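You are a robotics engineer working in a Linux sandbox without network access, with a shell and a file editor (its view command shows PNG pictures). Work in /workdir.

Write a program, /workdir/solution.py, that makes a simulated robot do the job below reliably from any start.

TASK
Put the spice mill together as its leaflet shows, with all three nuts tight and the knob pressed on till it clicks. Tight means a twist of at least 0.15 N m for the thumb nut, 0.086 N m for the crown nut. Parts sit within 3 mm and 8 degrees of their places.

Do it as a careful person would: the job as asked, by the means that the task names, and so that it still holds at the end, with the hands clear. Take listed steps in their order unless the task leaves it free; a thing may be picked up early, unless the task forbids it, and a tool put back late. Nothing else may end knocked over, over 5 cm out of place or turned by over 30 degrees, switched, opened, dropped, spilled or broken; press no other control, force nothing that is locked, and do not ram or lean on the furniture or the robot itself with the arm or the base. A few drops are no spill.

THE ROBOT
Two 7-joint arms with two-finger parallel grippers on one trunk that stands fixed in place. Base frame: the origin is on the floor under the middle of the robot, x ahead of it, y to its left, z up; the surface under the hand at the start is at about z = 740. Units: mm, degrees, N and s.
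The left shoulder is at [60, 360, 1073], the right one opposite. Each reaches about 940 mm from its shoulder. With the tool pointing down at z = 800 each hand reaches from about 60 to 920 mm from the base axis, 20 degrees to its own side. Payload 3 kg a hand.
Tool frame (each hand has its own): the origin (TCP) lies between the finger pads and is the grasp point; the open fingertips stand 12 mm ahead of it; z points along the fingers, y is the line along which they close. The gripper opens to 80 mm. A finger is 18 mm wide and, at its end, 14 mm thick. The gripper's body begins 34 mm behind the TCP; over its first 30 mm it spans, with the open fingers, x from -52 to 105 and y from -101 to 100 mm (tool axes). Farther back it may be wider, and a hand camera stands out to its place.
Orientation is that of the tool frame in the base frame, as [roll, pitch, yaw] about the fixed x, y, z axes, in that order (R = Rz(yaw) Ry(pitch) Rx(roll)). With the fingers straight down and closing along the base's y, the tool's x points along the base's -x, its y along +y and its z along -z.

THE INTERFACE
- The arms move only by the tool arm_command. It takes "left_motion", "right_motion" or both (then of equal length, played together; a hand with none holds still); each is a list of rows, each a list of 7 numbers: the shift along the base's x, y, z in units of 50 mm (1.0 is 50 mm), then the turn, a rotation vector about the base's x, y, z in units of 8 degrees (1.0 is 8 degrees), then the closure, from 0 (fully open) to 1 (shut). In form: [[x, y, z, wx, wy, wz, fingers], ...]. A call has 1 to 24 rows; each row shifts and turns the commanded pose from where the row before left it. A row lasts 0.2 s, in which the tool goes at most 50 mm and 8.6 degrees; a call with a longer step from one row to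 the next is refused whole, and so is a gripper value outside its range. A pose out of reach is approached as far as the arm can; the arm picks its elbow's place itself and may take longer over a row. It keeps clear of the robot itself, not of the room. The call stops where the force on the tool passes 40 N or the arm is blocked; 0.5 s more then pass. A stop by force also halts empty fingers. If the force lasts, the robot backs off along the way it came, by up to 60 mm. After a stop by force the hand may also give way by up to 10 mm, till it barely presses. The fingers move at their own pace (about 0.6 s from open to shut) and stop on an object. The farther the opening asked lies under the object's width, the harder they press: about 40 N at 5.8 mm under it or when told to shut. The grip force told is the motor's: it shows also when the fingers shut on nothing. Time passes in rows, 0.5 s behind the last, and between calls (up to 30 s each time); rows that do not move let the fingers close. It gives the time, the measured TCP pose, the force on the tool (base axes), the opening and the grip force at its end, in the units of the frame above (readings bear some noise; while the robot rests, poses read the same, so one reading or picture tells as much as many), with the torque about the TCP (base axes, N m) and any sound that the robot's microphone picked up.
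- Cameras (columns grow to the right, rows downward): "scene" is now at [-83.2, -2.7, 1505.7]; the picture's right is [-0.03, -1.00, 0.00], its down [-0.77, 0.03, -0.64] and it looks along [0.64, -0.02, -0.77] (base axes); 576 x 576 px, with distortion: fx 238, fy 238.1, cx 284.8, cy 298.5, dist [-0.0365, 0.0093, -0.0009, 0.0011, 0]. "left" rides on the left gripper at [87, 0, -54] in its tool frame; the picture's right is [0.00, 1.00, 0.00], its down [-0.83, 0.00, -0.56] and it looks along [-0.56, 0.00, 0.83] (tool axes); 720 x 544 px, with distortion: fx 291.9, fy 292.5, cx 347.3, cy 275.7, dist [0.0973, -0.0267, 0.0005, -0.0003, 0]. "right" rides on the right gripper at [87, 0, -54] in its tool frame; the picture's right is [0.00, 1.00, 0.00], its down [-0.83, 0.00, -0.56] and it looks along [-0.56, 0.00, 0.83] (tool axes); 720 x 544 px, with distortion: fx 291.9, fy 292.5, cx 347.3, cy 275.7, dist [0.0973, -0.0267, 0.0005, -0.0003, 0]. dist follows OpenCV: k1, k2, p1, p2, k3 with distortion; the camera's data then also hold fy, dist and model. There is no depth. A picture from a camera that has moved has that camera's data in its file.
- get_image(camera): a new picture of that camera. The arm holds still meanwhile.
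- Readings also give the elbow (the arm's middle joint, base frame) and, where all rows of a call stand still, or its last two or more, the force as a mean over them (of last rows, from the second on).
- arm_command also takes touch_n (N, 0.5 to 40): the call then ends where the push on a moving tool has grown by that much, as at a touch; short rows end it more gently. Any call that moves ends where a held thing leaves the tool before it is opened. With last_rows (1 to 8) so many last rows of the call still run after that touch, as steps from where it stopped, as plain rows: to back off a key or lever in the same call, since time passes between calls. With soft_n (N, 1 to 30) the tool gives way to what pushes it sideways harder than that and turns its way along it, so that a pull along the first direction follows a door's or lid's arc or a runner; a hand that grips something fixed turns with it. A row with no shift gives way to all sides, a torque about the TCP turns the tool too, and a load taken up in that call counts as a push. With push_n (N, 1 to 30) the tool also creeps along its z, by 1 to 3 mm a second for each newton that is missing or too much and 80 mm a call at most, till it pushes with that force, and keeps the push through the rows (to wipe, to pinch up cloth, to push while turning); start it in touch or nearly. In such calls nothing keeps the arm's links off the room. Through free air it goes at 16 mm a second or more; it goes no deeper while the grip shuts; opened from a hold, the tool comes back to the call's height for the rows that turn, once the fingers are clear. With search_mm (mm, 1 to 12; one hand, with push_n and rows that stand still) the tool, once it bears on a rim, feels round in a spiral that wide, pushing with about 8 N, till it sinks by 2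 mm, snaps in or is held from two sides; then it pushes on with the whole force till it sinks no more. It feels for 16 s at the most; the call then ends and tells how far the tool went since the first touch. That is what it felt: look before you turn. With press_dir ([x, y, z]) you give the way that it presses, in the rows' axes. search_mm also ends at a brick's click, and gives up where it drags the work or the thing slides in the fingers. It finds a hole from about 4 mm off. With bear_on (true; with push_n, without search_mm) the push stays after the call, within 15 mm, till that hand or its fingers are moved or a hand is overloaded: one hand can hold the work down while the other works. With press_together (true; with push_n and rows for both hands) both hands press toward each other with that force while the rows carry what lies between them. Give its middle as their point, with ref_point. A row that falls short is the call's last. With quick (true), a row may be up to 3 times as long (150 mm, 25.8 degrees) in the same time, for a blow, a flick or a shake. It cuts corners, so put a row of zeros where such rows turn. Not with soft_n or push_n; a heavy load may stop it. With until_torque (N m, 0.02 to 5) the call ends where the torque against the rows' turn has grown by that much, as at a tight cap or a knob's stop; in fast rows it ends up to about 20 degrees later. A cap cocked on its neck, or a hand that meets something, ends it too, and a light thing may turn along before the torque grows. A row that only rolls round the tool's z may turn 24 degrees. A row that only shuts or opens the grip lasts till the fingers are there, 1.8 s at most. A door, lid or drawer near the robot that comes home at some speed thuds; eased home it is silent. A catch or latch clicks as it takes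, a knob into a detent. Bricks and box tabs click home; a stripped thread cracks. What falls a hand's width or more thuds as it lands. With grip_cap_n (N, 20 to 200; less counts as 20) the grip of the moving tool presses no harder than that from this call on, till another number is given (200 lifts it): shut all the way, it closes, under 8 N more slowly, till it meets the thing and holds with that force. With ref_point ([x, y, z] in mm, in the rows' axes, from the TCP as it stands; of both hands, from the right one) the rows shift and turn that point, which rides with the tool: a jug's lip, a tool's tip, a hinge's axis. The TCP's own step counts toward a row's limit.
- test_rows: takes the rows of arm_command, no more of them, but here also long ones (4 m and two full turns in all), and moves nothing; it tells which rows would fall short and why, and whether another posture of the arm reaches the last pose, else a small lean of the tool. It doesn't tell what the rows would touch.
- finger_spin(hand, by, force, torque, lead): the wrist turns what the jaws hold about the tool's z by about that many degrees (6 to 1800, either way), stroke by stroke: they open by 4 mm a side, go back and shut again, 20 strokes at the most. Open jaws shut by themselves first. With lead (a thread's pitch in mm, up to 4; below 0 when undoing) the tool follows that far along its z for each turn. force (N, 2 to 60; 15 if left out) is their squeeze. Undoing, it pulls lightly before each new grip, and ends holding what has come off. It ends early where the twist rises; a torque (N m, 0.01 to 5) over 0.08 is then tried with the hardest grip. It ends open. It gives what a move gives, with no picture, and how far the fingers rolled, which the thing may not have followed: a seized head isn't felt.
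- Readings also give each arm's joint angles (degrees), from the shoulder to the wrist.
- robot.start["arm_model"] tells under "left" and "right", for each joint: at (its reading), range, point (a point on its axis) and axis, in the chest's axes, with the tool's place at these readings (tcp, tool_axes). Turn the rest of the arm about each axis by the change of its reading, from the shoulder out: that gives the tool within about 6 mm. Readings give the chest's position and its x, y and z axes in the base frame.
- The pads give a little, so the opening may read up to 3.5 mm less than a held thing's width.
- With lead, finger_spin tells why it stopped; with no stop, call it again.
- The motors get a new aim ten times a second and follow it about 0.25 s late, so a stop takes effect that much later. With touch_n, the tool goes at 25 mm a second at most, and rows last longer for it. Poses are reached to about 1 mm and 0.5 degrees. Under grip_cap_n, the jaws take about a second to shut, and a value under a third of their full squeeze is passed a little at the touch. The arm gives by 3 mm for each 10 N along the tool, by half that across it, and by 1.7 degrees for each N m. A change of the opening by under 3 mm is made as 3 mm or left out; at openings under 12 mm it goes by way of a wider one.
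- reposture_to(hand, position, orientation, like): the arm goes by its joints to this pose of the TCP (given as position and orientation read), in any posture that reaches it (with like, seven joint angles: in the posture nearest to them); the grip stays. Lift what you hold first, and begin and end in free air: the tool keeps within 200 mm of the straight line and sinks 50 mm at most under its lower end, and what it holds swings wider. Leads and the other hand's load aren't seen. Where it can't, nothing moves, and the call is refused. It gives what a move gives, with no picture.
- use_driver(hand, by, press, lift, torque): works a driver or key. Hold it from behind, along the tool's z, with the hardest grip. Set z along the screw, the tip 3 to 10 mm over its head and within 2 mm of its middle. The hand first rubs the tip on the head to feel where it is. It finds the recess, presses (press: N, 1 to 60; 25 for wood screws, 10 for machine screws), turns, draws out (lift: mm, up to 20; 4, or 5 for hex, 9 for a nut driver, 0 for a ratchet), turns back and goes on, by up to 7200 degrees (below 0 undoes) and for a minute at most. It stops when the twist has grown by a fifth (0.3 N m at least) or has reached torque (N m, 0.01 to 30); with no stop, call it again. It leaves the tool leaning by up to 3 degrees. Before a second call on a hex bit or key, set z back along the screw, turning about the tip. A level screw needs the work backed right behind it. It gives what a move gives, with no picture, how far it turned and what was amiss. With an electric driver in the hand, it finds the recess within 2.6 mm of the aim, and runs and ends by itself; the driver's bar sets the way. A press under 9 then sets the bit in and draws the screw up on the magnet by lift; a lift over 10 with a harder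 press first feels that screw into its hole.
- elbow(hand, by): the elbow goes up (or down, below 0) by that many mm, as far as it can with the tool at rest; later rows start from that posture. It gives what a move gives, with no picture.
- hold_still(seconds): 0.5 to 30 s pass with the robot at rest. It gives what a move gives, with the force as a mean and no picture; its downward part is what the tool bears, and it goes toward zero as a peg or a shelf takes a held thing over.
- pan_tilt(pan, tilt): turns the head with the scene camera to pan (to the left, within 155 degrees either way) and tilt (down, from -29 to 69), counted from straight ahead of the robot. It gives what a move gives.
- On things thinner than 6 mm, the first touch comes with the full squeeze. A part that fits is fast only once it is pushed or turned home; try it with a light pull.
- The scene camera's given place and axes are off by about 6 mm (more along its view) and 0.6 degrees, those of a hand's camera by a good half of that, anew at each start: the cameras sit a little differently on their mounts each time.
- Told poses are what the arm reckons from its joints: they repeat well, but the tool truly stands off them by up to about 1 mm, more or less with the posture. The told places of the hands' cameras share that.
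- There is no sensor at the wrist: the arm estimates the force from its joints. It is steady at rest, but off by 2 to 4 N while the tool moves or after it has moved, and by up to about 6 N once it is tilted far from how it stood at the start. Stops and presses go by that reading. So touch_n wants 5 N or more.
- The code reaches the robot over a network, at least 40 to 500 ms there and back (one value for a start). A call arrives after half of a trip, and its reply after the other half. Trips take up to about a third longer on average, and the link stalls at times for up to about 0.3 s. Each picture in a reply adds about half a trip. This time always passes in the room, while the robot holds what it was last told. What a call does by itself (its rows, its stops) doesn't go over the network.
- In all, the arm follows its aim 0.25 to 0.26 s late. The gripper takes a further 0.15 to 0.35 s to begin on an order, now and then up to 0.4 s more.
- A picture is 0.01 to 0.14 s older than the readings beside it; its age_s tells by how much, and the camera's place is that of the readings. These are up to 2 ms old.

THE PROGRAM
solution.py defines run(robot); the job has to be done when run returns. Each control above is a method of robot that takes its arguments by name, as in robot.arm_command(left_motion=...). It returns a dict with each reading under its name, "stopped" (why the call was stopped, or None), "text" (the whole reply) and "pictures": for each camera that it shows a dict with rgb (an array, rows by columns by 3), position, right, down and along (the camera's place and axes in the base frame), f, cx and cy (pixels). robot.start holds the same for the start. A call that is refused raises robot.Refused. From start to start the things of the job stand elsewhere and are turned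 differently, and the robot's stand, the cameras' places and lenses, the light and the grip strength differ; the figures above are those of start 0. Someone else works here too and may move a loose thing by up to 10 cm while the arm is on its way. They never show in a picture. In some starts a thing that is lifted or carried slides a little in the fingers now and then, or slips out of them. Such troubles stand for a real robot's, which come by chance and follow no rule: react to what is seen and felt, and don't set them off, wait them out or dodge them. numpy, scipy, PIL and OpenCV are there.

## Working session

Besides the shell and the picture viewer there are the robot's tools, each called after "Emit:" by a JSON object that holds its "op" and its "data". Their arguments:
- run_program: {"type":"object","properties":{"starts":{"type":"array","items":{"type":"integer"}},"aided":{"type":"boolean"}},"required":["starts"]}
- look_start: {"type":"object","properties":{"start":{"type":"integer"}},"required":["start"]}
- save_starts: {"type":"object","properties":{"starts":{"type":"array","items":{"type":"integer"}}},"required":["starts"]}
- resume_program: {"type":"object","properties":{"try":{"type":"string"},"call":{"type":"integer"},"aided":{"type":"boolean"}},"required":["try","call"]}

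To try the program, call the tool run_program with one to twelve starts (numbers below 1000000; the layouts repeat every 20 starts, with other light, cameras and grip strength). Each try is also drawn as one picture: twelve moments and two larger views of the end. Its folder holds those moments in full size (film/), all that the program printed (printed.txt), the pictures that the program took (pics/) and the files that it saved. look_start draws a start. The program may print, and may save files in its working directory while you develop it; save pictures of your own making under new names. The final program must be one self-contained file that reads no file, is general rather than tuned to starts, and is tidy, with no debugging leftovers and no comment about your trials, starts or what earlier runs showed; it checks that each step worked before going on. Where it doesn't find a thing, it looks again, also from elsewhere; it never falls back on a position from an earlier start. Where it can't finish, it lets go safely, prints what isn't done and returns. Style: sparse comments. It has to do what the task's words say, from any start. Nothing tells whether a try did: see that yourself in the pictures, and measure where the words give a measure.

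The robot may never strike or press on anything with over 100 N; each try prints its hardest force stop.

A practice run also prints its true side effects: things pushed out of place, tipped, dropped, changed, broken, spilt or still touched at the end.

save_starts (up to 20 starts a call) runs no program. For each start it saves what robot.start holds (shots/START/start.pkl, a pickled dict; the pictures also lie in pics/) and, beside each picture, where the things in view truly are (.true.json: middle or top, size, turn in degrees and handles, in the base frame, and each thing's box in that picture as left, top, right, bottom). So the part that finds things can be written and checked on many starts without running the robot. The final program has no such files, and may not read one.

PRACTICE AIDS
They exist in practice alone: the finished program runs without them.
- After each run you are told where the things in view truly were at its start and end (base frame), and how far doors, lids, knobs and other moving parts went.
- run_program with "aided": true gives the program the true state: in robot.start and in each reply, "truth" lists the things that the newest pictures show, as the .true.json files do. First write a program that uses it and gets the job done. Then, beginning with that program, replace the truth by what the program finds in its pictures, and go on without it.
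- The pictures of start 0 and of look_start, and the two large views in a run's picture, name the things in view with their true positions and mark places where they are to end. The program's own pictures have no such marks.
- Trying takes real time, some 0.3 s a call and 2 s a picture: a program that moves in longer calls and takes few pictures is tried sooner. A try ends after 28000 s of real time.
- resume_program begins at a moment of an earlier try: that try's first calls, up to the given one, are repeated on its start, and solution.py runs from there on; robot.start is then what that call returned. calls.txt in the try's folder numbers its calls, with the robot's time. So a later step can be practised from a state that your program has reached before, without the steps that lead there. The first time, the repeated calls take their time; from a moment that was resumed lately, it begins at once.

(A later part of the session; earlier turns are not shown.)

```bash
cd /workdir; cat src/g_hands.py
```

```text
# ---------------------------------------------------------------- picking and putting down

ALL_ROUND = tuple(range(0, 360, 15))
ALONG, ACROSS = (0, 180), (90, 270)
PITCHES = ((0,), (15, -15), (24, -30, -42), (-47,))
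SLANTS = (30, 24, -47)
PECKS = [frame(radius * heading(first + angle)) for radius, first in ((1.3, 0), (2.5, 30)) for angle in (0, 180, 60, 240, 120, 300)]

# parts that have to be turned right for the last of their way down: from what height, and the step in which turns are tried
KEYED = {'hopper': (100, 1.2), 'crank': (143.5, 5)}

# a standing part's grips: x, y and the fingertips' height in its frame, its width there, the hand's yaws;
# the first is the one that it is fitted with
GRIPS = {
    'drawer': [((0, 15, 15), 58, ACROSS), ((0, 50, 22), 58, ACROSS), ((0, 85, 22), 58, ACROSS),
               ((0, -2, 29), 12, ALONG), ((0, 98, 20), 4, ALONG)],
    'spindle': [((0, 0, 63), 9, ALL_ROUND)],
    'cone': [((0, 0, 2), 29.5, ALL_ROUND)],
    'ring': [((0, 0, 8.5), 44.6, [way + off for way in ALONG for off in range(-40, 41, 10)]),
             ((32.5, 0, 2), 7, ALONG), ((-32.5, 0, 2), 7, ALONG)],
    'spacer': [((0, 0, 8), 15.5, ALL_ROUND)],
    'hopper': [((0, 0, 32.5), 21, ALONG), ((0, 0, 37), 21, ALL_ROUND)],
    'thumb nut': [((0, 0, 6.5), 24, ALL_ROUND)],
    'washer': [((0, 0, 1.2), 22, ALL_ROUND)],
    'collar': [((0, 0, 1.5), 37.6, ALL_ROUND)],
    'crank': [((18, 0, 1.5), 18, ALONG), ((36, 0, 1.5), 18, ALONG), ((55, 0, 1.5), 18, ALONG), ((CRANK_THROW, 0, 9), 6, ACROSS)],
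    'crown nut': [((0, 0, 3), 22.8, ALL_ROUND)],
    'knob': [((0, 0, 17), 26, ALL_ROUND)],
}


# a fallen part's grips: the point between the pads, its width there and its axis along which the fingers close, if it matters
PINCHES = {
    'knob': [((0, 0, 27), 26, None), ((0, 0, 17), 34, 2)],
    'spindle': [((0, 0, 70), 9, None)],
    'spacer': [((0, 0, 14), 15.5, None), ((0, 0, 10), 20, 2)],
    'cone': [((0, 0, 13), 29.5, None), ((0, 0, 10), 20, 2)],
    'thumb nut': [((0, 0, 13.5), 24, None), ((0, 0, 7), 14, 2)],
    'crown nut': [((0, 0, 13.5), 22.8, None), ((0, 0, 9.5), 19, 2)],
    'ring': [((0, 0, 16.5), 44.6, None), ((0, 0, 8), 16, 2)],
    'drawer': [((0, -4, 20), 64, 0), ((0, 50, 17.5), 35, 2), ((0, 85, 17.5), 35, 2), ((0, 50, 17.5), 58, 0)],
    'crank': [((62, 0, 4), 18, 1), ((30, 0, 4), 18, 1), ((36, 0, 4), 8, 2), ((12, 0, 4), 8, 2), ((CRANK_THROW, 0, 19), 6, 0)],
}


def grasp_at(anchor, yaw, pitch):
    """The tool pose whose pads are centred over the anchor and reach down to it."""
    sine, cosine = np.sin(np.radians(pitch)), np.cos(np.radians(pitch))
    return anchor @ tool_at(-3.5 * sine * heading(yaw) + (12 * cosine + 8.5 * abs(sine)) * UP, yaw, pitch)


def grips_of(thing, pose):
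    """The thing's grips at this pose: anchor, width and yaws."""
    if not fallen(pose):
        return [(pose @ shift(*point), span, yaws) for point, span, yaws in GRIPS[thing.name]]
    grips, (floor, top) = [], thing.shape.span(pose)
    for point, span, axis in PINCHES.get(thing.name, ()):
        (x, y, z), way = apply(pose, point), pose[:3, 2 if axis is None else axis]
        tips = top - (12 if thing.shape.period else 20) if axis == 2 else z - 7
        anchor = shift(x, y, max(tips, floor + 1.5)) @ turn(z=bearing(way))
        if axis is None:
            grips.append((anchor, span, ALONG if lies(pose) else ALL_ROUND))
        elif abs(way[2]) < 0.4:
            grips.append((anchor @ turn(y=-np.degrees(np.arcsin(way[2]))), span, ACROSS))
    return grips


def first_grip(thing, pose):
    return grips_of(thing, pose)[:1]


def askew_grips(thing, pose):
    """A last resort for a lying thing: it may turn between the fingers as they shut."""
    grips, (x, y, z) = [], apply(pose, thing.shape.middle)
    for yaw in (30, 60, 120, 150) if lies(pose) else ():
        anchor = shift(x, y, max(z - 7, thing.shape.span(pose)[0] + 1.5)) @ turn(z=bearing(pose[:3, 2]) + yaw)
        across = apply(inverse(anchor) @ pose, thing.shape.skin)[:, 1]
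        grips.append((anchor @ shift(y=(across.min() + across.max()) / 2), np.ptp(across), ALONG))
    return [grip for grip in grips if grip[1] < OPEN - 10]


def setting_down(grasp, rest, releases, fall=4):
    """The move, if any, to the first of the releases at which the hand clears the table with no greater fall."""
    for release in releases:
        low = apply(release @ inverse(grasp.hold), hand_shape(round(grasp.span + 14)).skin)[:, 2].min()
        if low > 1.5 - fall:
            return [Move(grasp, rest, raised(release, max(1.5 - low, 0)))]
    return []


Grasp = collections.namedtuple('Grasp', 'arm hold span opening merit')

# a grasp, how the thing is to rest, and the pose near to that in which it is let go
Move = collections.namedtuple('Move', 'grasp rest release')


class Handling(Survey):
    def grasps(self, thing, pose, pitches=(0,), grips=grips_of, skip=()):
        """The free grasps of the thing at this pose, best first."""
        found, skip = [], [thing, *skip]
        for rank, (anchor, span, yaws) in enumerate(grips(thing, pose)):
            for arm, yaw, pitch in itertools.product(self.arms, yaws, pitches):
                tool = grasp_at(anchor, yaw, pitch)
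                if not arm.reaches(tool, 8 if pitch > -45 else 1):
                    continue
                if fallen(pose) and gap(hand_shape(round(span + 4)), tool, thing.shape, pose) < 0.5:
                    continue
                for opening in (min(span + 20, OPEN), span + 9):
                    room = self.clearance(arm, tool, opening, skip)
                    if room > 1:
                        room = min(room, *(self.clearance(arm, raised(tool, z), opening, skip) for z in (25, 55)))
                    if room > 6 or room < -6:
                        break
                if room > (1 if pose[2, 3] > TABLE + 50 else 2.5):
                    merit = min(room, 14) - rank - abs(pitch) / 6 - arm.strain(tool)
                    found.append(Grasp(arm, inverse(tool) @ pose, span, opening, merit))
        return sorted(found, key=lambda grasp: -grasp.merit)

    def see_load(self, arm, view):
        """The held thing's pose in the tool frame, as it shows."""
        view.hiders = []
        pivot = spot(inverse(arm.hold) @ shift(z=3.5))
        pose, _ = refine([view], arm.load.shape, view.tool @ arm.hold, (3, 0.3, 3, 0.3, 4, 0.3),
                         view.tool[:3, :3], pivot, (12, 8, 5, 3, 2, 1.5, 1.5))
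        self.note('held', arm.load, [view], pose, _, view.tool @ arm.hold)
        return inverse(view.tool) @ pose

    def has_slid(self, arm, view):
        """Whether the held thing shows elsewhere in the fingers than when it was taken; its hold then follows."""
        arm.check_grip()
        hold = self.see_load(arm, view)
        now, *earlier = (view.pixels(apply(view.tool @ h, arm.load.shape.edges[:, :3])) for h in (hold, arm.hold, arm.sight))
        moved = min(np.linalg.norm(now - pixels, axis=1).mean() for pixels in earlier) * view.scale(spot(view.tool))
        if moved > 1.7:
            self.trace(arm, 'SLID %.1f' % moved)
            arm.hold = arm.sight = hold
        return moved > 1.7

    def pick(self, thing, grasp):
        """Returns the arm that holds the thing, or None if a closer look has called for another grasp."""
        arm = grasp.arm
        arm.opening = grasp.opening
        tool = thing.pose @ inverse(grasp.hold)
        top = max(self.CRUISE - self.lowest(arm, tool), 70)
        views = self.looks(arm, tool, (45, 70, 100, top), (top, top + 30))
        pose, support = self.measure(views, thing)
        self.note('found', thing, views, pose, support)
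        if support < 0.4 or refine(views[-1:], thing.shape, pose, (0.5, 0.5, 0.5, 0.01, 0.01, 1), reaches=(1.5,))[1] < 0.3:
            self.forget(thing)
            raise Failed('the %s is not where it was' % thing.name)
        hung = thing.caught and tilt_of(pose) < 14 and pose[2, 3] > TABLE + 40
        thing.found_at(frame(spot(pose)) @ turn(z=yaw_of(pose)) if hung else pose)
        planned, tool = tool, thing.pose @ inverse(grasp.hold)
        if abs(wrap(facing(tool) - facing(planned))) > 15 or self.clearance(arm, tool, grasp.opening, [thing]) < 0:
            return None
        above = arm.aim[2, 3] - tool[2, 3]
        arm.move(raised(tool, above), raised(tool, min(thing.top + 4 - self.lowest(arm, tool), above)), step=20)
        if not arm.ease(tool, 10):
            self.forget(thing)
            raise Failed('the hand met something at the %s' % thing.name)
        arm.settle(tool)
        if abs(arm.grip(0) - grasp.span + 1) > 3:
            self.forget(thing)
            raise Failed('the %s is not in the fingers' % thing.name)
        arm.load, arm.grasp, arm.origin, arm.hold = thing, grasp, thing.pose, inverse(arm.pose) @ thing.pose
        arm.hold[1, 3] = grasp.hold[1, 3]
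        arm.sight = self.see_load(arm, arm.view())
        if not arm.slide([0, 0, 30], step=10):
            raise Failed('the %s could not be lifted' % thing.name)
        return arm

    def let_go(self, arm):
        thing = arm.load
        thing.pose = arm.pose @ arm.hold
        arm.grip(arm.width + 12)
        arm.load = None
        if abs(arm.aim[2, 1]) > 0.4:
            arm.move(arm.aim @ shift(z=-25), step=8)
        arm.slide([0, 0, max(thing.top + 12 - self.lowest(arm, arm.aim), 20)], step=15)

    def left_to_go(self, arm, place):
        return float((arm.pose @ arm.hold)[2, 3] - place[2, 3])

    def poise(self, arm, pose):
        """Takes the held thing across and then down to a pose."""
        tool = pose @ inverse(arm.hold)
        arm.move(raised(tool, arm.aim[2, 3] - tool[2, 3]), step=30)
        arm.move(tool, step=15)
        arm.check_grip()
        arm.settle(tool)

    def sink(self, arm, place, entry, beyond=1.0, slack=3.3):
        """Lowers the held thing to a place, from entry mm above it by touch, feeling for the hole wherever it is caught."""
        self.poise(arm, raised(place, entry + 3))
        for _ in range(12):
            before = self.left_to_go(arm, place)
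            arm.slide([0, 0, -before - beyond], touch_n=6)
            left = self.left_to_go(arm, place)
            self.trace(arm, 'sink %.1f' % left)
            arm.check_grip()
            if apart(arm.pose @ arm.hold, place) > 6:
                break
            if left < slack:
                return
            if before - left < 1.5:
                if self.has_slid(arm, arm.view()):
                    arm.slide([0, 0, 4])
                    self.poise(arm, raised(place, self.left_to_go(arm, place)))
                elif not self.feel_in(arm):
                    break
        raise Failed('the %s does not go down' % arm.load.name)

    def feel_in(self, arm):
        """Whether the held thing gets past what it bears on: by a spiral, else lifted and set down a little elsewhere,
        since a loose shaft follows a spiral."""
        centre, axis = arm.pose, frame(spot(arm.pose @ arm.hold))
        height, twist = KEYED.get(arm.load.name, (0, 0))
        keyed = axis[2, 3] < TABLE + height
        trials = [axis @ turn(z=k * twist) @ inverse(axis) for k in (1, -1, 2, -2, 3, -3)] if keyed else PECKS
        for trial in [None] + trials:
            if trial is not None:
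                over = raised(trial @ centre, 2.5)
                clear = raised(arm.aim, over[2, 3] - arm.aim[2, 3])
                arm.move(clear, clear, over, over)
                arm.settle(over, 0.4, 2)
                arm.move(raised(arm.aim, -5.5), step=2)
                self.trace(arm, 'peck %.1f' % (arm.pose[2, 3] - centre[2, 3]))
            if arm.pose[2, 3] > centre[2, 3] - 1.6 and (trial is None or keyed and arm.load.name == 'crank'):
                arm.play([arm.aim] * 3, push_n=6, search_mm=3, press_dir=[0, 0, -1])
                self.trace(arm, 'search %.1f' % (arm.pose[2, 3] - centre[2, 3]))
            arm.check_grip()
            if arm.pose[2, 3] < centre[2, 3] - 1.6:
                return True
        return False

    def put_down(self, arm, rest, release):
        thing = arm.load
        self.travel(arm, raised(release @ inverse(arm.hold), 45))
        self.has_slid(arm, arm.view())
        if thing.name == 'spindle' and not fallen(rest):
            self.sink(arm, release, 16, 0.0)
        else:
            arm.move(raised(release @ inverse(arm.hold), 14), step=15)
            arm.ease(raised(release @ inverse(arm.hold), -0.5), 7)
        arm.check_grip()
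        short = self.left_to_go(arm, release)
        if short > 4 and rest is not arm.origin:
            raise Failed('the %s met something on its way down' % thing.name)
        self.let_go(arm)
        thing.pose, thing.caught = rest, False
        if short > 4 or leans(thing.name, rest) or norm(rotation_between(rest, release)) > 20:
            self.forget(thing)
            raise Failed('the %s did not come down level' % thing.name)

    def free_spots(self, thing, reserved):
        """Places on the table with room for the thing, the handiest first."""
        spots = np.array([(x, y, TABLE) for x in range(380, 781, 20) for y in range(-400, 281, 20)], float)
        size = max(np.linalg.norm((thing.shape.skin - thing.shape.middle)[:, :2], axis=1).max(), thing.shape.height / 2)
        spare = np.full(len(spots), 45.0)
        for other in self.obstacles([thing]) + reserved:
            distance = np.min([other.shape.distance(apply(inverse(other.pose), spots + z * UP)) for z in (3, 20)], axis=0)
            spare = np.minimum(spare, distance - size - (30 if other.shape.height > 60 else 0))
        cost = np.linalg.norm(spots - spot(thing.pose), axis=1) / 20 + np.linalg.norm(spots[:, :2] - (470, 0), axis=1) / 10 - spare
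        chosen = []
        for index in np.argsort(cost):
            if spare[index] > 14 and all(norm(spots[index] - other) > 55 for other in chosen):
                chosen.append(spots[index])
                yield spots[index, :2]

    def find_move(self, thing, moves, reserved, wanted):
        """One of the moves, carried over to a place on the table that the hand can bring the thing to."""
        for x, y in self.free_spots(thing, reserved) if moves else ():
            options = [(m.grasp, place, place @ m.rest, place @ m.release @ inverse(m.grasp.hold), m.release)
                       for place in (standing(x, y, yaw) for yaw in range(0, 360, 30)) for m in moves]
            options = [option for option in options if option[0].arm.reaches(option[3], 25)]
            refused = []
            for grasp, place, rest, tool, release in sorted(options, key=lambda o: o[0].arm.strain(o[3]) - o[0].merit)[:40]:
                if any(np.allclose(rest, other) for other in refused) or len(refused) > (6 if thing.shape.period or lies(rest) else 0):
                    continue
                if self.clearance(grasp.arm, tool, grasp.span + 14, [thing]) > 3:
                    if wanted(rest):
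                        return Move(grasp, rest, place @ release)
                    refused.append(rest)
        return None

    def tippings(self, thing, pose):
        """The moves that bring a fallen thing nearer to upright: it is turned about the fingers' closing line
        or, held by its faces, rolled till it falls the rest of the way."""
        moves = []
        for grasp in self.grasps(thing, pose, (0, *SLANTS)) if fallen(pose) else ():
            by_faces, along = abs(grasp.hold[1, 2]) > 0.7, (pose @ inverse(grasp.hold))[:3, 2]
            if by_faces != (along[2] < -0.92) or by_faces and not thing.shape.period or len(moves) >= 12:
                continue
            axis = np.cross(pose[:3, 2], UP) if by_faces else np.cross(UP, along)
            angle = min(tilt_of(pose) - tilt_of(rest) for rest in rests(thing.name) if tilt_of(rest) < tilt_of(pose) - 45)
            turned = [rested(thing.shape, turn(*axis / norm(axis) * (angle - short)) @ pose)
                      for short in ((0, 45, 55) if by_faces else (0, 6, 12, 17))]
            if not leans(thing.name, turned[0]) and tilt_of(turned[0]) < tilt_of(pose) - 45:
                steady = thing.name == 'crank' and fallen(turned[0])
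                moves += setting_down(grasp, levelled(thing.name, turned[0]), turned[:1 if steady else None], 20 if by_faces else 5)
        return moves

    def plan_aside(self, thing, wanted=None, reserved=(), grips=grips_of):
        """A move to a free place; a fallen thing is stood up on the way, as far as that can be done from there."""
        def leads_on(pose):
            if fallen(pose) and thing.name != 'spindle':
                return self.tippings(thing, pose)
            return wanted(pose) if wanted else self.grasps(thing, pose, grips=first_grip)

        if thing.name == 'spindle' and not fallen(thing.pose):
            return None
        rest, reserved = levelled(thing.name, thing.pose), list(reserved)
        move = thing.name != 'spindle' and self.find_move(thing, self.tippings(thing, thing.pose), reserved, leads_on)
        for pitches in PITCHES:
            move = move or self.find_move(thing, [m for grasp in self.grasps(thing, thing.pose, pitches, grips)[:12]
                                                  for m in setting_down(grasp, rest, [rest], 8)], reserved, leads_on)
        return move

    def carry(self, thing, move):
        self.trace(move.grasp.arm, 'carry %s to %s pitch %.0f tilt %.0f' % (thing.name, spot(move.rest)[:2], lean_of(thing.pose @ inverse(move.grasp.hold)), tilt_of(move.release)))
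        if self.pick(thing, move.grasp):
            self.put_down(move.grasp.arm, move.rest, move.release)

    def clear_around(self, thing, reserved):
        """Takes the nearest loose part away from the thing."""
        zone = Thing('zone', standing(*thing.middle[:2]), Shape([Round(0, 50, 115)]))
        for other in sorted(self.movable, key=lambda other: norm(other.middle - thing.middle)):
            if other is not thing and gap(other.shape, other.pose, zone.shape, zone.pose) < 0:
                move = self.plan_aside(other, reserved=[zone, *reserved])
                if move:
                    self.carry(other, move)
                    return True
        return False

    def fetch(self, thing, usable, reserved=()):
        """Picks the thing in a usable grasp, by way of another place if need be."""
        def best(pose):
            if thing.name == 'spindle':
                choices = (SLANTS[:2],) if fallen(pose) else PITCHES
            else:
                choices = () if fallen(pose) else PITCHES[:1]
            return next((g for pitches in choices for g in self.grasps(thing, pose, pitches, first_grip) if usable(g)), None)

        for _ in range(8):
            grasp = not thing.caught and best(thing.pose)
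            if not grasp:
                move = self.plan_aside(thing, best, reserved)
                if move:
                    self.carry(thing, move)
                elif not self.clear_around(thing, reserved):
                    move = self.plan_aside(thing, best, reserved, askew_grips)
                    if not move:
                        break
                    self.carry(thing, move)
            elif self.pick(thing, grasp):
                return grasp.arm
        raise Failed('there is no way to take the %s' % thing.name)
```

```bash
cd /workdir; cat src/c_arm.py src/d_bench.py
```

```text
# ---------------------------------------------------------------- one arm

SHOULDERS = {'left': np.array([60.0, 360.0, 1073.0]), 'right': np.array([60.0, -360.0, 1073.0])}
OPEN = 80.0


class Arm:
    def __init__(self, robot, side):
        self.robot, self.side = robot, side
        self.sign = 1 if side == 'left' else -1
        self.shoulder = SHOULDERS[side]
        self.reading = robot.start
        self.aim = self.pose
        self.rest = tool_at([400, 560 * self.sign, TABLE + 280], 0)
        self.opening = OPEN
        self.mount = np.eye(4)
        self.stopped = None
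        self.other = None
        self.load = self.grasp = self.hold = self.sight = self.origin = None
        self.parked = self.clicked = False

    @property
    def pose(self):
        rotation = Rotation.from_euler('xyz', self.reading[self.side + '_orientation'], degrees=True)
        return frame(self.reading[self.side + '_position'], rotation.as_matrix())

    @property
    def torque(self):
        return np.array(self.reading[self.side + '_ft_torque'], float)

    @property
    def width(self):
        return float(self.reading[self.side + '_grip_width'])

    def wrist_angle(self, pose):
        """The turn of the last joint, about; it ranges from -209 to 119."""
        wrist = spot(pose) - 150 * pose[:3, 2]
        return wrap(self.sign * (facing(pose) - bearing(wrist - self.shoulder)) + 45) - 45

    def wrist(self, pose):
        along = pose[:3, 2]
        flange = spot(pose) - 207 * along
        inward = self.shoulder - flange
        inward -= (inward @ along) * along
        return flange + 88 * inward / norm(inward)

    def reaches(self, pose, margin=8.0, roll=0.0):
        stretch = self.wrist(pose) - self.shoulder
        return (norm(stretch[:2]) > 238 + margin and norm(stretch) < 712 - margin
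                and abs(self.wrist_angle(pose) + 45) + roll < 160 - min(margin, 8))

    def strain(self, pose):
        """How awkward the pose is: a twisted wrist, a stretched arm, fingers that point back at the robot."""
        backward = max(-pose[:3, 2] @ heading(bearing(spot(pose) - self.shoulder)), 0)
        return abs(self.wrist_angle(pose) + 30) / 40 + norm(self.wrist(pose) - self.shoulder) / 150 + 12 * backward

    def rows(self, start, poses):
        steps = [[*((spot(b) - spot(a)) / 50), *(rotation_between(a, b) / 8)] for a, b in zip([start] + poses, poses)]
        return [[0.0 if abs(v) < 1e-6 else float(v) for v in step] + [1 - self.opening / OPEN] for step in steps]

    def call(self, name, **arguments):
        self.reading = self.other.reading = getattr(self.robot, name)(**arguments)
        self.stopped = self.reading['stopped']
        self.clicked |= any(line.startswith('heard') and 'thud' not in line for line in self.reading['text'].splitlines())
        if self.stopped:
            self.other.aim = self.other.pose

    def play(self, poses, opening=None, **options):
        """Runs through the poses, a row each. Returns whether it got to the end."""
        if opening is not None:
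            self.opening = float(np.clip(opening, 0, OPEN))
        for first in range(0, len(poses), 24):
            batch = poses[first:first + 24]
            self.call('arm_command', **{self.side + '_motion': self.rows(self.aim, batch)}, **options)
            self.aim, self.parked = batch[-1], False
            short = self.side + ' hand out of reach' in self.reading['text']
            if self.stopped or short or 'push_n' in options or 'soft_n' in options:
                self.aim = self.pose
            if self.stopped or short:
                return False
        return True

    def way(self, start, goal, step=45.0):
        """Poses from start to goal in a straight line, the wrist turning the way that its joint allows."""
        yaws = [facing(start), facing(goal)]
        swing = wrap(bearing(spot(goal) - self.shoulder) - bearing(spot(start) - self.shoulder))
        about = self.sign * (self.wrist_angle(goal) - self.wrist_angle(start)) + swing
        yaw = about + wrap(yaws[1] - yaws[0] - about)
        leans = [turn(z=-y) @ frame(rotation=p[:3, :3]) for y, p in zip(yaws, (start, goal))]
        lean = rotation_between(*leans)
        travel = spot(goal) - spot(start)
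        count = int(max(1, np.ceil(norm(travel) / step), np.ceil((abs(yaw) + norm(lean)) / 8.2)))
        return [frame(spot(start) + travel * s) @ turn(z=yaws[0] + yaw * s) @ turn(*(lean * s)) @ leans[0]
                for s in np.arange(1, count + 1) / count]

    def move(self, *goals, step=45.0, opening=None, **options):
        poses, start = [], self.aim
        for goal in goals:
            poses += self.way(start, goal, step)
            start = goal
        return self.play(poses, opening, **options)

    def slide(self, offset, **options):
        return self.move(frame(offset) @ self.aim, **options)

    def ease(self, goal, touch):
        """Goes to goal by touch. The force is read roughly, so a stop counts only where another try gets no farther."""
        for trial in range(7):
            before = spot(self.pose)
            if self.move(goal, step=3, touch_n=touch + lean_of(goal) / 10 + 1.5 * trial):
                return True
            if self.load:
                self.check_grip()
            if norm(spot(self.pose) - before) < 1.5:
                break
        return norm(spot(self.pose) - spot(goal)) < 1.2

    def settle(self, goal, within=0.25, tries=5):
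        """Works off what joint friction leaves of the way to goal, sideways and in the turn."""
        for _ in range(tries):
            gap, twist = spot(goal) - spot(self.pose), rotation_between(self.pose, goal)
            if norm(gap[:2]) < within and abs(gap[2]) < 0.8 and norm(twist) < 0.4:
                break
            twist = np.clip(twist, -2, 2) * (0.7 if norm(twist) > 0.25 else 0)
            aim = frame(spot(self.aim) + 0.8 * np.clip(gap, -3, 3)) @ turn(*twist) @ frame(rotation=self.aim[:3, :3])
            self.play([aim, aim])

    def grip(self, opening, **options):
        self.play([self.aim], opening, **options)
        for _ in range(3):
            width = self.width
            self.play([self.aim])
            if abs(self.width - width) < 0.3:
                break
        return self.width

    def check_grip(self):
        if self.width < self.grasp.span / 2:
            raise Failed('the %s has left the fingers' % self.load.name)

    def rolls(self, start, by):
        return [rolled(start, by * share) for share in np.linspace(0, 1, int(abs(by) / 22) + 2)[1:]]

    def regrip(self, opening, drop, roll, cap):
        """Opens, sinks, rolls back and shuts again."""
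        poses = [self.aim, raised(self.aim, -drop)]
        poses += self.rolls(poses[-1], roll)
        self.opening = opening
        rows = self.rows(self.aim, poses) + [[0.0] * 6 + [1.0]]
        self.call('arm_command', **{self.side + '_motion': rows}, grip_cap_n=cap)
        self.aim, self.opening = self.pose if self.stopped else poses[-1], 0.0

    def square_elbow(self):
        """Brings the elbow back over the line from shoulder to wrist, which it leaves bit by bit."""
        across = heading(bearing(self.wrist(self.pose) - self.shoulder) + 90)
        if abs((self.reading[self.side + '_elbow'] - self.shoulder) @ across) > 45:
            self.call('elbow', hand=self.side, by=200)
            if self.stopped:
                self.aim = self.pose

    def reposture(self, goal):
        like = [-self.sign * bearing(spot(goal) - self.shoulder), 0, 0, 130, 0, 55, self.wrist_angle(goal)]
        angles = Rotation.from_matrix(goal[:3, :3]).as_euler('xyz', degrees=True)
        self.call('reposture_to', hand=self.side, position=spot(goal).tolist(), orientation=angles.tolist(), like=like)
        self.aim = self.pose

    def view(self):
        return View(self.robot.get_image(camera=self.side)['pictures'][self.side], self)


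# ---------------------------------------------------------------- the table and what stands on it

class Thing:
    def __init__(self, name, pose, shape=None):
        self.name, self.pose, self.shape = name, pose, shape or SHAPES[name]
        self.seat = None
        self.caught = False

    @property
    def middle(self):
        return apply(self.pose, self.shape.middle)

    @property
    def top(self):
        return self.shape.span(self.pose)[1] - TABLE

    def found_at(self, pose):
        """Takes over a measured pose; the height of a thing at rest is known better than it shows."""
        rise = pose[2, 3] - self.pose[2, 3]
        self.pose = pose if self.caught or abs(rise) > 3.5 else raised(pose, -rise)


class Bench:
    """Knows where things are and moves the arms among them."""

    CRUISE = TIP + 16

    def __init__(self, robot):
        self.robot = robot
        self.arms = [Arm(robot, 'left'), Arm(robot, 'right')]
        self.arms[0].other, self.arms[1].other = self.arms[::-1]
        self.things, self.fixtures = [], []
        self.targets, self.slides = {}, collections.Counter()

    def named(self, name):
        return [t for t in self.things if t.name == name]

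    def loose(self, name):
        things = [t for t in self.named(name) if t.seat is None]
        if not things:
            raise Failed('the %s is not to be seen' % name)
        return things[0]

    def fitted(self, name):
        return next((t for t in self.named(name) if t.seat is not None), None)

    @property
    def box(self):
        return self.loose('box')

    @property
    def mill(self):
        return [self.box] + [t for t in self.things if t.seat is not None]

    @property
    def movable(self):
        return [t for t in self.things if t.seat is None and t.name not in ('box', 'block') and (t.name != 'spindle' or fallen(t.pose))]

    def forget(self, thing):
        self.things = [t for t in self.things if t is not thing]

    def set_box(self, pose):
        self.box.pose = pose
        for thing in self.mill[1:]:
            thing.pose = pose @ thing.seat

    def place_of(self, seat):
        """A pose in the box, as the hands are to reach it."""
        return raised(self.box.pose @ seat, TABLE - self.box.pose[2, 3])

    def obstacles(self, skip=()):
        held = [arm.load for arm in self.arms]
        return [t for t in self.things + self.fixtures if t not in skip and t not in held]

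    def room(self, shape, pose, skip=()):
        return min([FAR] + [gap(shape, pose, t.shape, t.pose) for t in self.obstacles(skip)
                            if apart(pose, t.pose) < norm(shape.high - shape.low) + t.shape.radius + 2 * FAR])

    def clearance(self, arm, tool, opening, skip=()):
        """The distance of hand and wrist from everything else; only the fingers may come near the table."""
        hand, wrist = hand_shape(round(opening)), arm.wrist(tool)
        bulk = apply(tool, hand.skin[hand.skin[:, 2] < -30])
        return min(bulk[:, 2].min() - TABLE + 2, wrist[2] - 65 - TABLE,
                   self.room(hand, tool, skip), self.room(WRIST, frame(wrist), skip))

    def lowest(self, arm, tool):
        points = [apply(tool, hand_shape(round(arm.opening)).skin)]
        if arm.load:
            points.append(apply(tool @ arm.hold, arm.load.shape.skin))
        return np.vstack(points)[:, 2].min() - TABLE

    def passable(self, arm, poses, margin, reach=-4):
        return all((arm.reaches(p, reach) or apart(p, arm.aim) < 45) and self.clearance(arm, p, arm.opening) > margin
                   and (not arm.load or self.room(arm.load.shape, p @ arm.hold) > margin) for p in poses)

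    def route(self, arm, goal):
        """Corner poses of a free way to goal: up, across and down, if need be in a bow toward the shoulder or round it."""
        start = arm.aim
        floor = max(start[2, 3], goal[2, 3])
        if apart(start, goal) > 70:
            floor = max([floor] + [p[2, 3] + self.CRUISE - self.lowest(arm, p) for p in (start, goal)])
        for limits, back, lift in itertools.product(((15, -4), (6, -4), (3, -50)), (0, 60, 140, -80), (0, 30, 70, 120)):
            ends = [raised(p, floor + lift - p[2, 3]) for p in (start, goal)]
            direct = arm.way(*ends)
            inner = ends if back > 0 else [direct[len(direct) // 2]] if back else []
            corners = [ends[0], *(frame(back * heading(bearing(arm.shoulder - spot(p)))) @ p for p in inner), ends[1]]
            if self.passable(arm, [p for a, b in zip(corners, corners[1:]) for p in arm.way(a, b, 30)][:-1], *limits):
                return corners + [goal]
        raise Failed('there is no free way for the %s hand' % arm.side)

    def travel(self, arm, goal, opening=None, alone=True):
        if alone:
            self.park(arm.other)
        if opening is not None:
            arm.opening = opening
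        if norm(spot(arm.pose) - spot(arm.aim)) > 2.2:
            arm.aim = arm.pose
        arm.square_elbow()
        if arm.move(*self.route(arm, goal)):
            return
        if not arm.stopped:
            self.trace(arm, 'REPOSTURE %s' % arm.reading[arm.side + '_joint angles'])
            arm.move(raised(arm.aim, max(arm.rest[2, 3] - arm.aim[2, 3], 0)))
            if self.lowest(arm, arm.aim) > self.CRUISE:
                arm.reposture(arm.rest)
        if arm.stopped or not arm.move(*self.route(arm, goal)):
            raise Failed('the %s hand was stopped on its way (%s)' % (arm.side, arm.stopped or 'out of reach'))

    def rise(self, arm):
        """Lifts the hand clear of everything."""
        height = self.CRUISE + 10 - self.lowest(arm, arm.aim)
        if height > 0:
            arm.slide([0, 0, height], step=25)

    def park(self, arm):
        if not arm.parked:
            self.travel(arm, arm.rest, alone=False)
            arm.parked = True

    def vantage(self, arm, tool, heights, rolls=(0,)):
        """The first free pose above the tool pose from which its place can be seen."""
        for back, height, roll in itertools.product((0, 35, 70), heights, rolls):
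            pose = frame(back * heading(bearing(arm.shoulder - spot(tool)))) @ rolled(raised(tool, height), roll)
            if arm.reaches(pose, 4) and self.passable(arm, [pose], 10):
                return pose
        return None

    def looks(self, arm, tool, heights, side_heights=None):
        """A picture of the tool pose's place from straight above it and, with side_heights, one from another side first."""
        side = 1 if wrap(yaw_of(arm.aim) - yaw_of(tool)) > 0 else -1
        views = []
        for choice, rolls in ((side_heights, (70 * side, -70 * side, 45 * side, -45 * side, 0)), (heights, (0,))):
            if choice:
                pose = self.vantage(arm, tool, choice, rolls)
                if pose is None:
                    raise Failed('there is no place to look from')
                self.travel(arm, pose)
                views.append(arm.view())
        return views

    def hide(self, views, target, skip=()):
        """Tells the views what may stand between them and the target."""
        for view in views:
            view.hiders = [(t.shape, t.pose) for t in self.things
                           if t is not target and t not in skip and t not in [a.load for a in self.arms]]
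            if view.arm.load and view.arm.load is not target:
                view.hiders.append((view.arm.load.shape, view.tool @ view.arm.hold))
        return views
```

```bash
cd /workdir; cat src/f_survey.py src/h_box.py
```

```text
# ---------------------------------------------------------------- finding things

# the easily mistaken ones come last, when the others' places are taken
PARTS = ('hopper', 'crank', 'ring', 'collar', 'block', 'spindle', 'drawer', 'washer', 'cone',
         'thumb nut', 'thumb nut', 'spacer', 'crown nut', 'knob')
LABEL = np.array([(x, -70.2, z) for x in range(-20, 21, 4) for z in range(55, 64, 2)])
STATIONS = ((520, 330, -24), (720, 330, -12), (720, 90, -12), (520, 90, -24))
DETOURS = ((0, 0, 0), (-50, 40, 20), (-20, -50, -20))

# the turns in which a part may come to rest when it has fallen over
FALLEN = {
    'knob': [turn(y=90), turn(y=76), turn(y=180)], 'cone': [turn(y=103.6), turn(y=180)], 'thumb nut': [turn(y=90), turn(y=180)],
    'spindle': [turn(y=92.6)], 'spacer': [turn(y=90)], 'crown nut': [turn(y=90)],
    'ring': [turn(x=90), turn(x=90) @ turn(z=35), turn(x=90) @ turn(z=-35), turn(x=180)],
    'drawer': [turn(y=90), turn(y=-90), turn(x=-90), turn(x=177.4)], 'crank': [turn(x=90), turn(x=-90), turn(y=-90), turn(y=188.2)],
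}


def rests(name):
    return [np.eye(4)] + FALLEN.get(name, [])


def rested(shape, pose):
    """The shape, turned as in this pose, set on the level zero with its middle over the origin."""
    pose = frame(rotation=pose[:3, :3])
    return shift(*-apply(pose, shape.middle)[:2], -shape.span(pose)[0]) @ pose


def levelled(name, pose):
    """The part turned, as little as may be, from this pose into a rest on the level zero."""
    up, ups = pose[2, :3], [rest[2, :3] for rest in rests(name)]
    if SHAPES[name].period < 360:
        ups = [apply(turn(z=bearing(up) - bearing(other)), other) for other in ups]
    nearest = max(ups, key=lambda other: other @ up)
    axis = np.cross(nearest, up)
    return rested(SHAPES[name], pose @ turn(*axis / (norm(axis) + 1e-9) * np.degrees(np.arctan2(norm(axis), nearest @ up))))


def leans(name, pose):
    return norm(rotation_between(pose, levelled(name, pose))) > 6


def tumble(views, thing, floor):
    """The poses that fit best near the thing's place, however it lies or leans there, each with its edge score."""
    shape, dice = thing.shape, np.random.default_rng(0)
    size = min(norm(shape.high - shape.low) / 8, 12)

    def climb(pose, spread):
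        noise = spread * dice.normal(size=(200, 5)) * np.linspace(0, 1.5, 200)[:, None]
        poses = np.tile(np.eye(4), (len(noise), 1, 1))
        poses[:, :3, :3] = Rotation.from_rotvec(12 * noise[:, :3], degrees=True).as_matrix() @ pose[:3, :3]
        poses[:, :2, 3] = apply(pose, shape.middle)[:2] + size * noise[:, 3:] - poses[:, :2, :3] @ shape.middle
        poses[:, 2, 3] = floor - (poses[:, 2, :3] @ shape.skin.T).min(1)
        poses = poses[np.linalg.norm((poses @ [*shape.middle, 1])[:, :2] - thing.middle[:2], axis=1) < 3.5 * size]
        scores = rate(views, shape, pose, inverse(pose) @ poses, 0.6 + 2.5 * spread)
        return scores.max(), poses[scores.argmax()]

    def alike(a, b):
        return all(a[:3, axis] @ b[:3, axis] > 0.85 for axis in ((0, 2) if shape.period == 360 else (2,)))

    found = [(0, shift(*thing.middle[:2], floor) @ turn(z=yaw) @ rested(shape, rest)) for rest in rests(thing.name)
             for yaw in range(0, 360 if lies(rest) else max(shape.period, 1), 20)]
    for spread, keep in ((1, 16), (1, 12), (0.6, 10), (0.6, 8), (0.3, 6), (0.3, 5), (0.15, 5), (0.1, 5)):
        found = sorted((climb(pose, spread) for _, pose in found), key=lambda match: -match[0])
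        found = [a for k, a in enumerate(found) if not any(alike(a[1], b[1]) for b in found[:k])][:keep]
    return found


class Survey(Bench):
    surveys = 0
    calibrated = False
    bare = None

    def survey(self):
        """Looks over the whole table and finds everything anew; from other places again while a part is missing."""
        for _ in DETOURS:
            views = self.overview()
            self.spot_box(views)
            views += self.box_views()
            if not self.calibrated:
                self.calibrate(views)
            elif len(self.mill) == 1:
                self.set_box(refine(self.hide(views[-8:], self.box), self.box.shape, self.box.pose, UPRIGHT, reaches=(10, 5, 3, 2))[0])
                self.face_box(views)
            self.find_box(views[-8:], 10)
            self.spot_parts(views)
            if all(len(self.named(name)) >= PARTS.count(name) for name in PARTS if name != 'block' or self.bare is None):
                if self.bare is None:
                    self.bare = self.fixtures[0].shape.free
                return

    def overview(self):
        dx, dy, yaw = DETOURS[self.surveys % len(DETOURS)]
        self.surveys += 1
        views = []
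        for arm in sorted(self.arms, key=lambda arm: arm.parked):
            for x, y, pitch in STATIONS:
                self.travel(arm, tool_at([x + dx, arm.sign * (y + dy), TABLE + 260], arm.sign * yaw, pitch), OPEN)
                views.append(arm.view())
        return views

    def box_views(self):
        views = []
        for arm in sorted(self.arms, key=lambda arm: arm.parked):
            ahead = bearing(spot(self.box.pose) - arm.shoulder)
            for back, side, height, yaw, pitch in ((110, 90, 190, 0, 0), (60, -90, 215, 0, -25), (20, 0, 200, 60, 0), (20, 0, 200, -60, 0)):
                place = spot(self.box.pose) + side * heading(ahead + 90) + height * UP
                poses = (tool_at(place - k * heading(ahead), ahead + yaw, pitch) for k in range(back, 400, 20))
                for pose in itertools.islice(filter(arm.reaches, poses), 1):
                    self.travel(arm, pose)
                    views.append(arm.view())
        return views

    def spot_box(self, views):
        def fit(pose):
            self.set_box(pose)
            return refine(self.hide(views, self.box), self.box.shape, pose, UPRIGHT, reaches=(4, 3, 2, 2))

        scores, poses = zip(*Chart(views).search('box', np.eye(4), 3))
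        if self.calibrated:
            known = self.box.pose
            poses = [known] + [rolled(pose, 90 * round(wrap(yaw_of(known) - yaw_of(pose)) / 90)) for pose in poses]
            self.set_box(max(map(fit, poses), key=lambda match: match[1])[0])
        elif scores[0] > 0.2:
            self.things = [Thing('box', poses[0])]
        else:
            raise Failed('the box is not to be seen')

    def calibrate(self, views):
        """Finds, on the box, how each hand's camera truly sits."""
        for _ in range(2):
            for arm in self.arms:
                own = [view for view in views if view.arm is arm]
                pose, support = refine(own[-4:], self.box.shape, self.box.pose, UPRIGHT, reaches=(14, 10, 7, 5, 3, 2, 1.5, 1.5), mount=True)
                if support < 0.4:
                    raise Failed('the box does not show clearly')
                arm.mount = inverse(own[-1].told) @ own[-1].pose
                for view in own:
                    view.pose = view.told @ arm.mount
            self.set_box(pose)
            self.face_box(views)
        self.calibrated = True

    def face_box(self, views):
        """Tells the box's front by its studs and notches and by the yellow label over the drawer."""
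        def merit(pose):
            seen = [(view, view.sees(apply(pose, LABEL), (self.box.shape, pose))) for view in views]
            tints = [np.quantile(view.tint(view.sample(view.pixels(apply(pose, LABEL[shown]))))[:, 1], 0.8)
                     for view, shown in seen if shown.mean() > 0.6]
            return rate(views, self.box.shape, pose, [np.eye(4)], 1.0)[0] + (np.median(tints) if tints else 0.06)

        self.set_box(max((self.box.pose @ turn(z=yaw) for yaw in (0, 90, 180, 270)), key=merit))

    def find_box(self, views, reach=6):
        self.hide(views, self.box)
        pose, support = refine(views, self.box.shape, self.box.pose, UPRIGHT, reaches=(reach, 4, 3, 2, 1.5, 1.5))
        self.note('box', self.box, views, pose, support)
        if support < 0.45:
            raise Failed('the box is not where it was')
        self.set_box(pose)

    def measure(self, views, thing, reach=6.0):
        """Fits the thing near its known pose. Returns the pose and its support."""
        self.hide(views, thing)
        arc = 24 if lies(thing.pose) or thing.name == 'ring' else 8 if thing.shape.period and thing.name != 'spindle' else 0
        pose, _ = sweep(views, thing.shape, thing.pose, reach, reach / 6, range(-arc, arc + 1, 4))
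        spread = (2, 2, 3, 6, 6) if thing.caught else UPRIGHT[:5]
        return refine(views, thing.shape, pose, (*spread, 20 if arc else 0.01), pivot=thing.shape.middle)

    def spot_parts(self, views):
        """Keeps the parts that are where they were and searches for the others.
        Once all have been seen, only what was bare table then is searched, and a part may have fallen since."""
        known, self.things, self.fixtures = [t for t in self.things if t not in self.mill], self.mill, []
        for thing in known:
            if not thing.caught and self.examine(thing, views) > 0.6:
                self.things.append(thing)
        later, doubts = self.bare is not None, []
        chart = Chart(self.hide(views, None), free=self.bare if later else 1)
        for name in PARTS:
            if len(self.named(name)) < PARTS.count(name):
                matches = self.on_table(name, chart, rests(name)[:None if later else 1 + (name == 'knob')])
                merit, support, thing = self.best_match(name, matches, views)
                if support < 0.7 and name in self.targets:
                    hung = self.best_match(name, self.over_seat(name, views), views, True)
                    merit, support, thing = max((merit, support, thing), hung, key=lambda match: match[0])
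                thing = thing if support > 0.42 else None
                if thing:
                    self.admit(thing)
                if later and (not thing or not thing.caught and (support < 0.75 or fallen(thing.pose))):
                    doubts.append((name, thing, matches))
        self.fixtures = [Thing('clutter', standing(0, 0), Terrain(chart, self.things))]
        for name, thing, matches in doubts:
            self.look_closer(name, thing, matches + self.on_lid(name, views), views)
        if doubts:
            self.fixtures = [Thing('clutter', standing(0, 0), Terrain(chart, self.things))]

    def on_table(self, name, chart, turns):
        matches = [(0.4, block.pose @ shift(z=6)) for block in self.named('block') if name == 'spindle']
        for rest in turns[name == 'spindle':]:
            found = chart.search(name, rested(SHAPES[name], rest), 4 + 2 * PARTS.count(name))
            matches += [(score * (0.8 if fallen(rest) else 1), pose) for score, pose in found]
        return matches

    def on_lid(self, name, views):
        middle = spot(self.box.pose)[:2]
        chart = Chart(self.hide(views, self.box), middle - 112, middle + 112)
        return [(0.6 * score, pose) for rest in rests(name)[name == 'spindle':]
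                for score, pose in chart.search(name, raised(rested(SHAPES[name], rest), LID), 3)]

    def look_closer(self, name, guess, matches, views):
        """Looks from near at the likeliest places of a part that shows badly or seems to have fallen."""
        places = [Thing(name, pose) for _, pose in sorted(matches, key=lambda match: -match[0])]
        best, tried = (0.0, 0.0, None), []
        for place in [guess] * bool(guess) + places:
            if best[1] > 0.6 or len(tried) == 4:
                break
            arm = min(self.arms, key=lambda arm: norm(place.middle - arm.shoulder))
            tool = tool_at(place.middle, bearing(place.middle - arm.shoulder))
            arm.opening, heights = OPEN, (100, 130, 170)
            if (all(norm(place.middle - other) > 25 for other in tried) and (place is guess or self.has_room(place))
                    and self.vantage(arm, tool, heights) is not None):
                tried.append(place.middle)
                near = self.looks(arm, tool, heights, heights) + views
                self.forget(guess)
                best = max(best, *self.poses_at(place, near), key=lambda match: match[0])
        if best[1] > 0.42:
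            self.things.append(best[2])

    def poses_at(self, place, views):
        """The ways in which the part may be at this place, each with its merit and support."""
        name, floor = place.name, place.shape.span(place.pose)[0]
        views = self.nearest(views, place)[:3]
        for pose in [place.pose] + [pose for _, pose in tumble(views, place, floor)] * bool(views):
            thing = Thing(name, pose)
            thing.caught = leans(name, pose) and self.room(thing.shape, pose, self.fixtures) < 8
            if not thing.caught:
                thing.pose = shift(*thing.middle[:2], floor) @ levelled(name, pose)
            support = self.examine(thing, views)
            yield support + rate(views, thing.shape, thing.pose, [np.eye(4)], 1.0)[0], support, thing

    def over_seat(self, name, views):
        """Matches for a part that has gone onto its shaft, all the way or not."""
        shape, seat = SHAPES[name], self.box.pose @ self.targets[name]
        moves = [turn(z=yaw) @ turn(x=tilt) for yaw in range(0, shape.period or 1, 4) for tilt in ((0, 10, -10) if name == 'ring' else (0,))]
        views = sorted(self.hide(views, None), key=lambda view: norm(spot(view.pose) - spot(seat)))[:6]
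        scores = {z: rate(views, shape, raised(seat, z), moves, 1.0) for z in range(0, 22, 2)}
        return [(score.max() / 2, raised(seat, z) @ moves[score.argmax()]) for z, score in scores.items()]

    def best_match(self, name, matches, views, caught=False):
        """The merit and support of the likeliest match, and the thing there."""
        best = (0.0, 0.0, None)
        for score, pose in sorted(matches, key=lambda match: -match[0]):
            if score > 0.08 and score + 0.85 > best[0]:
                thing = Thing(name, pose)
                thing.caught = caught
                support = self.examine(thing, views)
                if support and score + support > best[0]:
                    best = (score + support, support, thing)
        return best

    def has_room(self, thing):
        hosts = self.mill * thing.caught + self.named('block') * (thing.name == 'spindle')
        return self.room(thing.shape, thing.pose, hosts) > -3 and all(
            norm(thing.middle - other.middle) > 12 for other in self.obstacles(hosts))

    def nearest(self, views, thing):
        views = sorted(self.hide(views, thing), key=lambda view: norm(spot(view.pose) - spot(thing.pose)))
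        return list(itertools.islice((v for v in views if len(v.edges(thing.shape, thing.pose)) > 0.4 * len(thing.shape.edges)), 4))

    def examine(self, thing, views):
        """Fits the thing to the nearest pictures, if its place is free. Returns the support."""
        views = self.has_room(thing) and self.nearest(views, thing)
        if not views:
            return 0.0
        pose, support = self.measure(views, thing, 12 if thing.name == 'drawer' else 4)
        self.note('spotted', thing, views[:1], pose, support)
        thing.found_at(pose)
        return support

    def admit(self, thing):
        self.things.append(thing)
        if thing.caught:
            seat, target = inverse(self.box.pose) @ thing.pose, self.targets[thing.name]
            askew = wrap(yaw_of(seat) - yaw_of(target), 180) if thing.shape.period == 180 else 0
            if norm(spot(seat) - spot(target)) < 3.2 and tilt_of(seat) < 5 and abs(askew) < 5 and thing.name not in ('crank', 'knob'):
                thing.seat, thing.pose = target.copy(), self.box.pose @ target


# ---------------------------------------------------------------- room to work

# what the drawer and the hand that holds it sweep in front of the box
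CORRIDOR = Shape([Block(-38, 46, -220, -85, 9, 50), Block(-68, 78, -196, -90, 24, 70), Block(-103, 112, -204, -85, 70, 250),
                  Block(-20, 42, -290, -200, 82, 250)])
FINISHED = Shape([Block(-87, 87, -87, 87, 0, 10), Block(-79, 79, -79, 79, 10, 99), Block(-10, 10, -100, -79, 18, 42),
                  Round(99, 162, 46), Block(0, 85, -14, 14, 128, 156)])


class Placing(Handling):
    def place_box(self):
        """Takes the box to where both hands reach it, its front toward the robot and the drawer's way free."""
        fixed, berths = [t for t in self.things if t not in self.movable], collections.Counter()
        for _ in range(20):
            path, in_path, in_front = self.plan_box(fixed, berths)
            stranded = self.stranded(path[-1])
            reserved = [Thing('box', pose) for pose in path[::3] + path[-1:]] + [Thing('corridor', path[-1], CORRIDOR)]
            first = in_path + [t for t in stranded if berths[t] < 125]
            if not first and len(path) > 1:
                self.move_box(path)
            elif first or in_front:
                for thing in first or in_front:
                    move = self.plan_aside(thing, reserved=reserved)
                    if move:
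                        self.carry(thing, move)
                        break
                else:
                    fixed += first or in_front
                    berths.update({t: 25 if berths[t] else 50 for t in stranded})
            else:
                return
        raise Failed('there is no room for the box')

    def stranded(self, place):
        """The parts that the hand could not get at with the finished mill at this place."""
        self.fixtures.append(Thing('mill', place, FINISHED))
        parts = [t for t in self.movable if apart(place, t.pose) < 240
                 and not any(self.grasps(t, t.pose, pitches, skip=self.movable + [self.box]) for pitches in PITCHES)]
        self.fixtures.pop()
        return parts

    def plan_box(self, fixed, berths):
        """The way of the box that disturbs least: the poses, the parts in its path and before its front."""
        x, y, yaw = *spot(self.box.pose)[:2], yaw_of(self.box.pose)
        arm = min(self.arms, key=lambda arm: norm(spot(self.box.pose) - arm.shoulder))
        xs, ys, yaws = x + np.arange(-260, 101, 10), y + np.arange(-220, 221, 10), yaw + np.arange(0, 360, 7.5)
        start = (26, 22, 0)
        places = np.stack(np.meshgrid(xs, ys, [TABLE], indexing='ij'), -1)[:, :, 0]
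        turns = np.array([turn(z=a)[:3, :3] for a in yaws])
        stretch = {a: np.linalg.norm((places - a.shoulder)[..., :2], axis=2)[..., None] for a in self.arms}
        askew = abs(wrap(yaws + 90))
        excess = np.maximum(np.maximum(*stretch.values()) - 725, 545 - places[..., :1]) / 4
        excess = np.maximum(excess, askew - 12)
        goals = excess <= 0
        goals[start] = excess[start] < 4
        closed = np.broadcast_to((stretch[arm] > max(stretch[arm][start], 760)) | (places[..., :1] < 480), goals.shape).copy()

        rim, lane = rectangle(-85, 85, -85, 85, 4, 20)[:, :3], CORRIDOR.skin[::7]
        ends = [(places[i, j], turns[k]) for i, j, k in zip(*np.nonzero(goals))]
        effort = np.full(goals.shape, np.inf)
        effort[goals] = np.broadcast_to(askew, goals.shape)[goals] / 4 + [norm(place[:2] - (620, 0)) / 25 for place, _ in ends]
        for fixture in self.fixtures:
            room = np.stack([fixture.shape.distance(places[:, :, None] + rim @ r.T - TABLE * UP).min(-1) for r in turns], -1)
            closed |= room < min(10, room[start])
            effort[goals] += [60 * (fixture.shape.distance(place + lane @ r.T - TABLE * UP).min() < 0) for place, r in ends]

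        parts = self.things[1:]
        hits, blocks = np.zeros((2, *goals.shape), int)
        for bit, part in enumerate(parts):
            points = apply(part.pose, part.shape.skin[::1 + len(part.shape.skin) // 150])
            room = np.stack([np.linalg.norm(np.maximum(abs(((points - places[:, :, None]) @ r)[..., :2]) - 85, 0), axis=-1).min(-1)
                             for r in turns], -1)
            hit = room < min(11, room[start] - 0.5)
            block = np.array([CORRIDOR.distance((points - place) @ r).min() < 3 for place, r in ends], bool)
            block &= part.name != 'drawer'
            if part in self.movable:
                effort[goals] += np.clip(50 - room[goals], 0, 30) / 3 + 200 * (room[goals] < berths[part])
            if part in fixed:
                closed |= hit
                effort[goals] += np.where(block, np.inf, 0)
            else:
                hits |= hit.astype(int) << bit
                blocks[goals] |= block.astype(int) << bit

        def toll(bits):
            return sum(25 + part.shape.radius / 2 for bit, part in enumerate(parts) if bits >> bit & 1) if bits else 0

        steps = [(step, norm(step) / 2) for step in itertools.product((-1, 0, 1), repeat=3) if any(step)]
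        closed[[0, -1]] = closed[:, [0, -1]] = True
        queue, before, best = [(0.0, start, 0, start)], {}, (np.inf, None, 0)
        while queue and queue[0][0] < best[0]:
            cost, node, bits, parent = heapq.heappop(queue)
            if node in before:
                continue
            before[node] = parent
            best = min(best, (cost + effort[node] + toll(blocks[node] & ~bits), node, bits), key=lambda end: end[0])
            for (i, j, k), length in steps:
                other = (node[0] + i, node[1] + j, (node[2] + k) % len(yaws))
                if other not in before and not closed[other]:
                    extra = length + 12 * (node == start) + toll(hits[other] & ~bits)
                    heapq.heappush(queue, (cost + extra, other, bits | hits[other], node))
        _, node, bits = best
        if node is None:
            raise Failed('there is no room for the box')
        nodes = [node]
        while nodes[0] != start:
            nodes.insert(0, before[nodes[0]])
        path = [standing(xs[i], ys[j], yaws[k], self.box.pose[2, 3] - TABLE) for i, j, k in nodes]
        return path, *([part for bit, part in enumerate(parts) if mask >> bit & 1] for mask in (bits, blocks[node]))

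    def box_grip(self, path):
        """As much of the path as one grip lasts, the arm and the grip: the fingers spread across the socket's corners."""
        def course(arm, grip):
            return list(itertools.takewhile(lambda pose: arm.reaches(pose @ grip, 4)
                                            and self.clearance(arm, pose @ grip, 20, [self.box]) > 6, path))

        grips = [tool_at([0, 0, 83], 45 + yaw) for yaw in ALONG + ACROSS]
        return max(((course(arm, grip), arm, grip) for arm in self.arms for grip in grips),
                   key=lambda way: 10 * len(way[0]) - max([way[1].strain(pose @ way[2]) for pose in way[0]], default=0))

    def move_box(self, path):
        path, arm, grip = self.box_grip(path)
        if len(path) < 2:
            raise Failed('the box cannot be taken hold of')
        arm.opening = 12
        self.find_box(self.looks(arm, self.box.pose @ grip, (70, 100), (100, 125)))
        tool = self.box.pose @ grip
        arm.move(raised(tool, arm.aim[2, 3] - tool[2, 3]), raised(tool, 10), step=20)
        done = arm.ease(tool, 8) and abs(arm.grip(OPEN) - 18.7) < 2
        if done:
            arm.play([raised(tool, z) for z in range(2, 13, 2)] + [raised(pose @ grip, 12) for pose in path[1:]])
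            done = not arm.stopped and abs(arm.width - 18.7) < 2
            self.trace(arm, 'moved box %d' % len(path))
            self.set_box(standing(*spot(arm.pose)[:2], facing(arm.pose) - facing(grip), self.box.pose[2, 3] - TABLE))
        if done:
            arm.move(raised(self.box.pose @ grip, 1.5), step=2)
        arm.grip(12)
        arm.slide([0, 0, 40], step=15)
        if not done:
            raise Failed('the box did not come along')
        views = []
        for side in (-40, 40):
            self.travel(arm, tool_at(spot(self.box.pose) + [-130, side, 180], -side / 2), 40)
            views.append(arm.view())
        self.find_box(views, 10)
        self.face_box(views)
```

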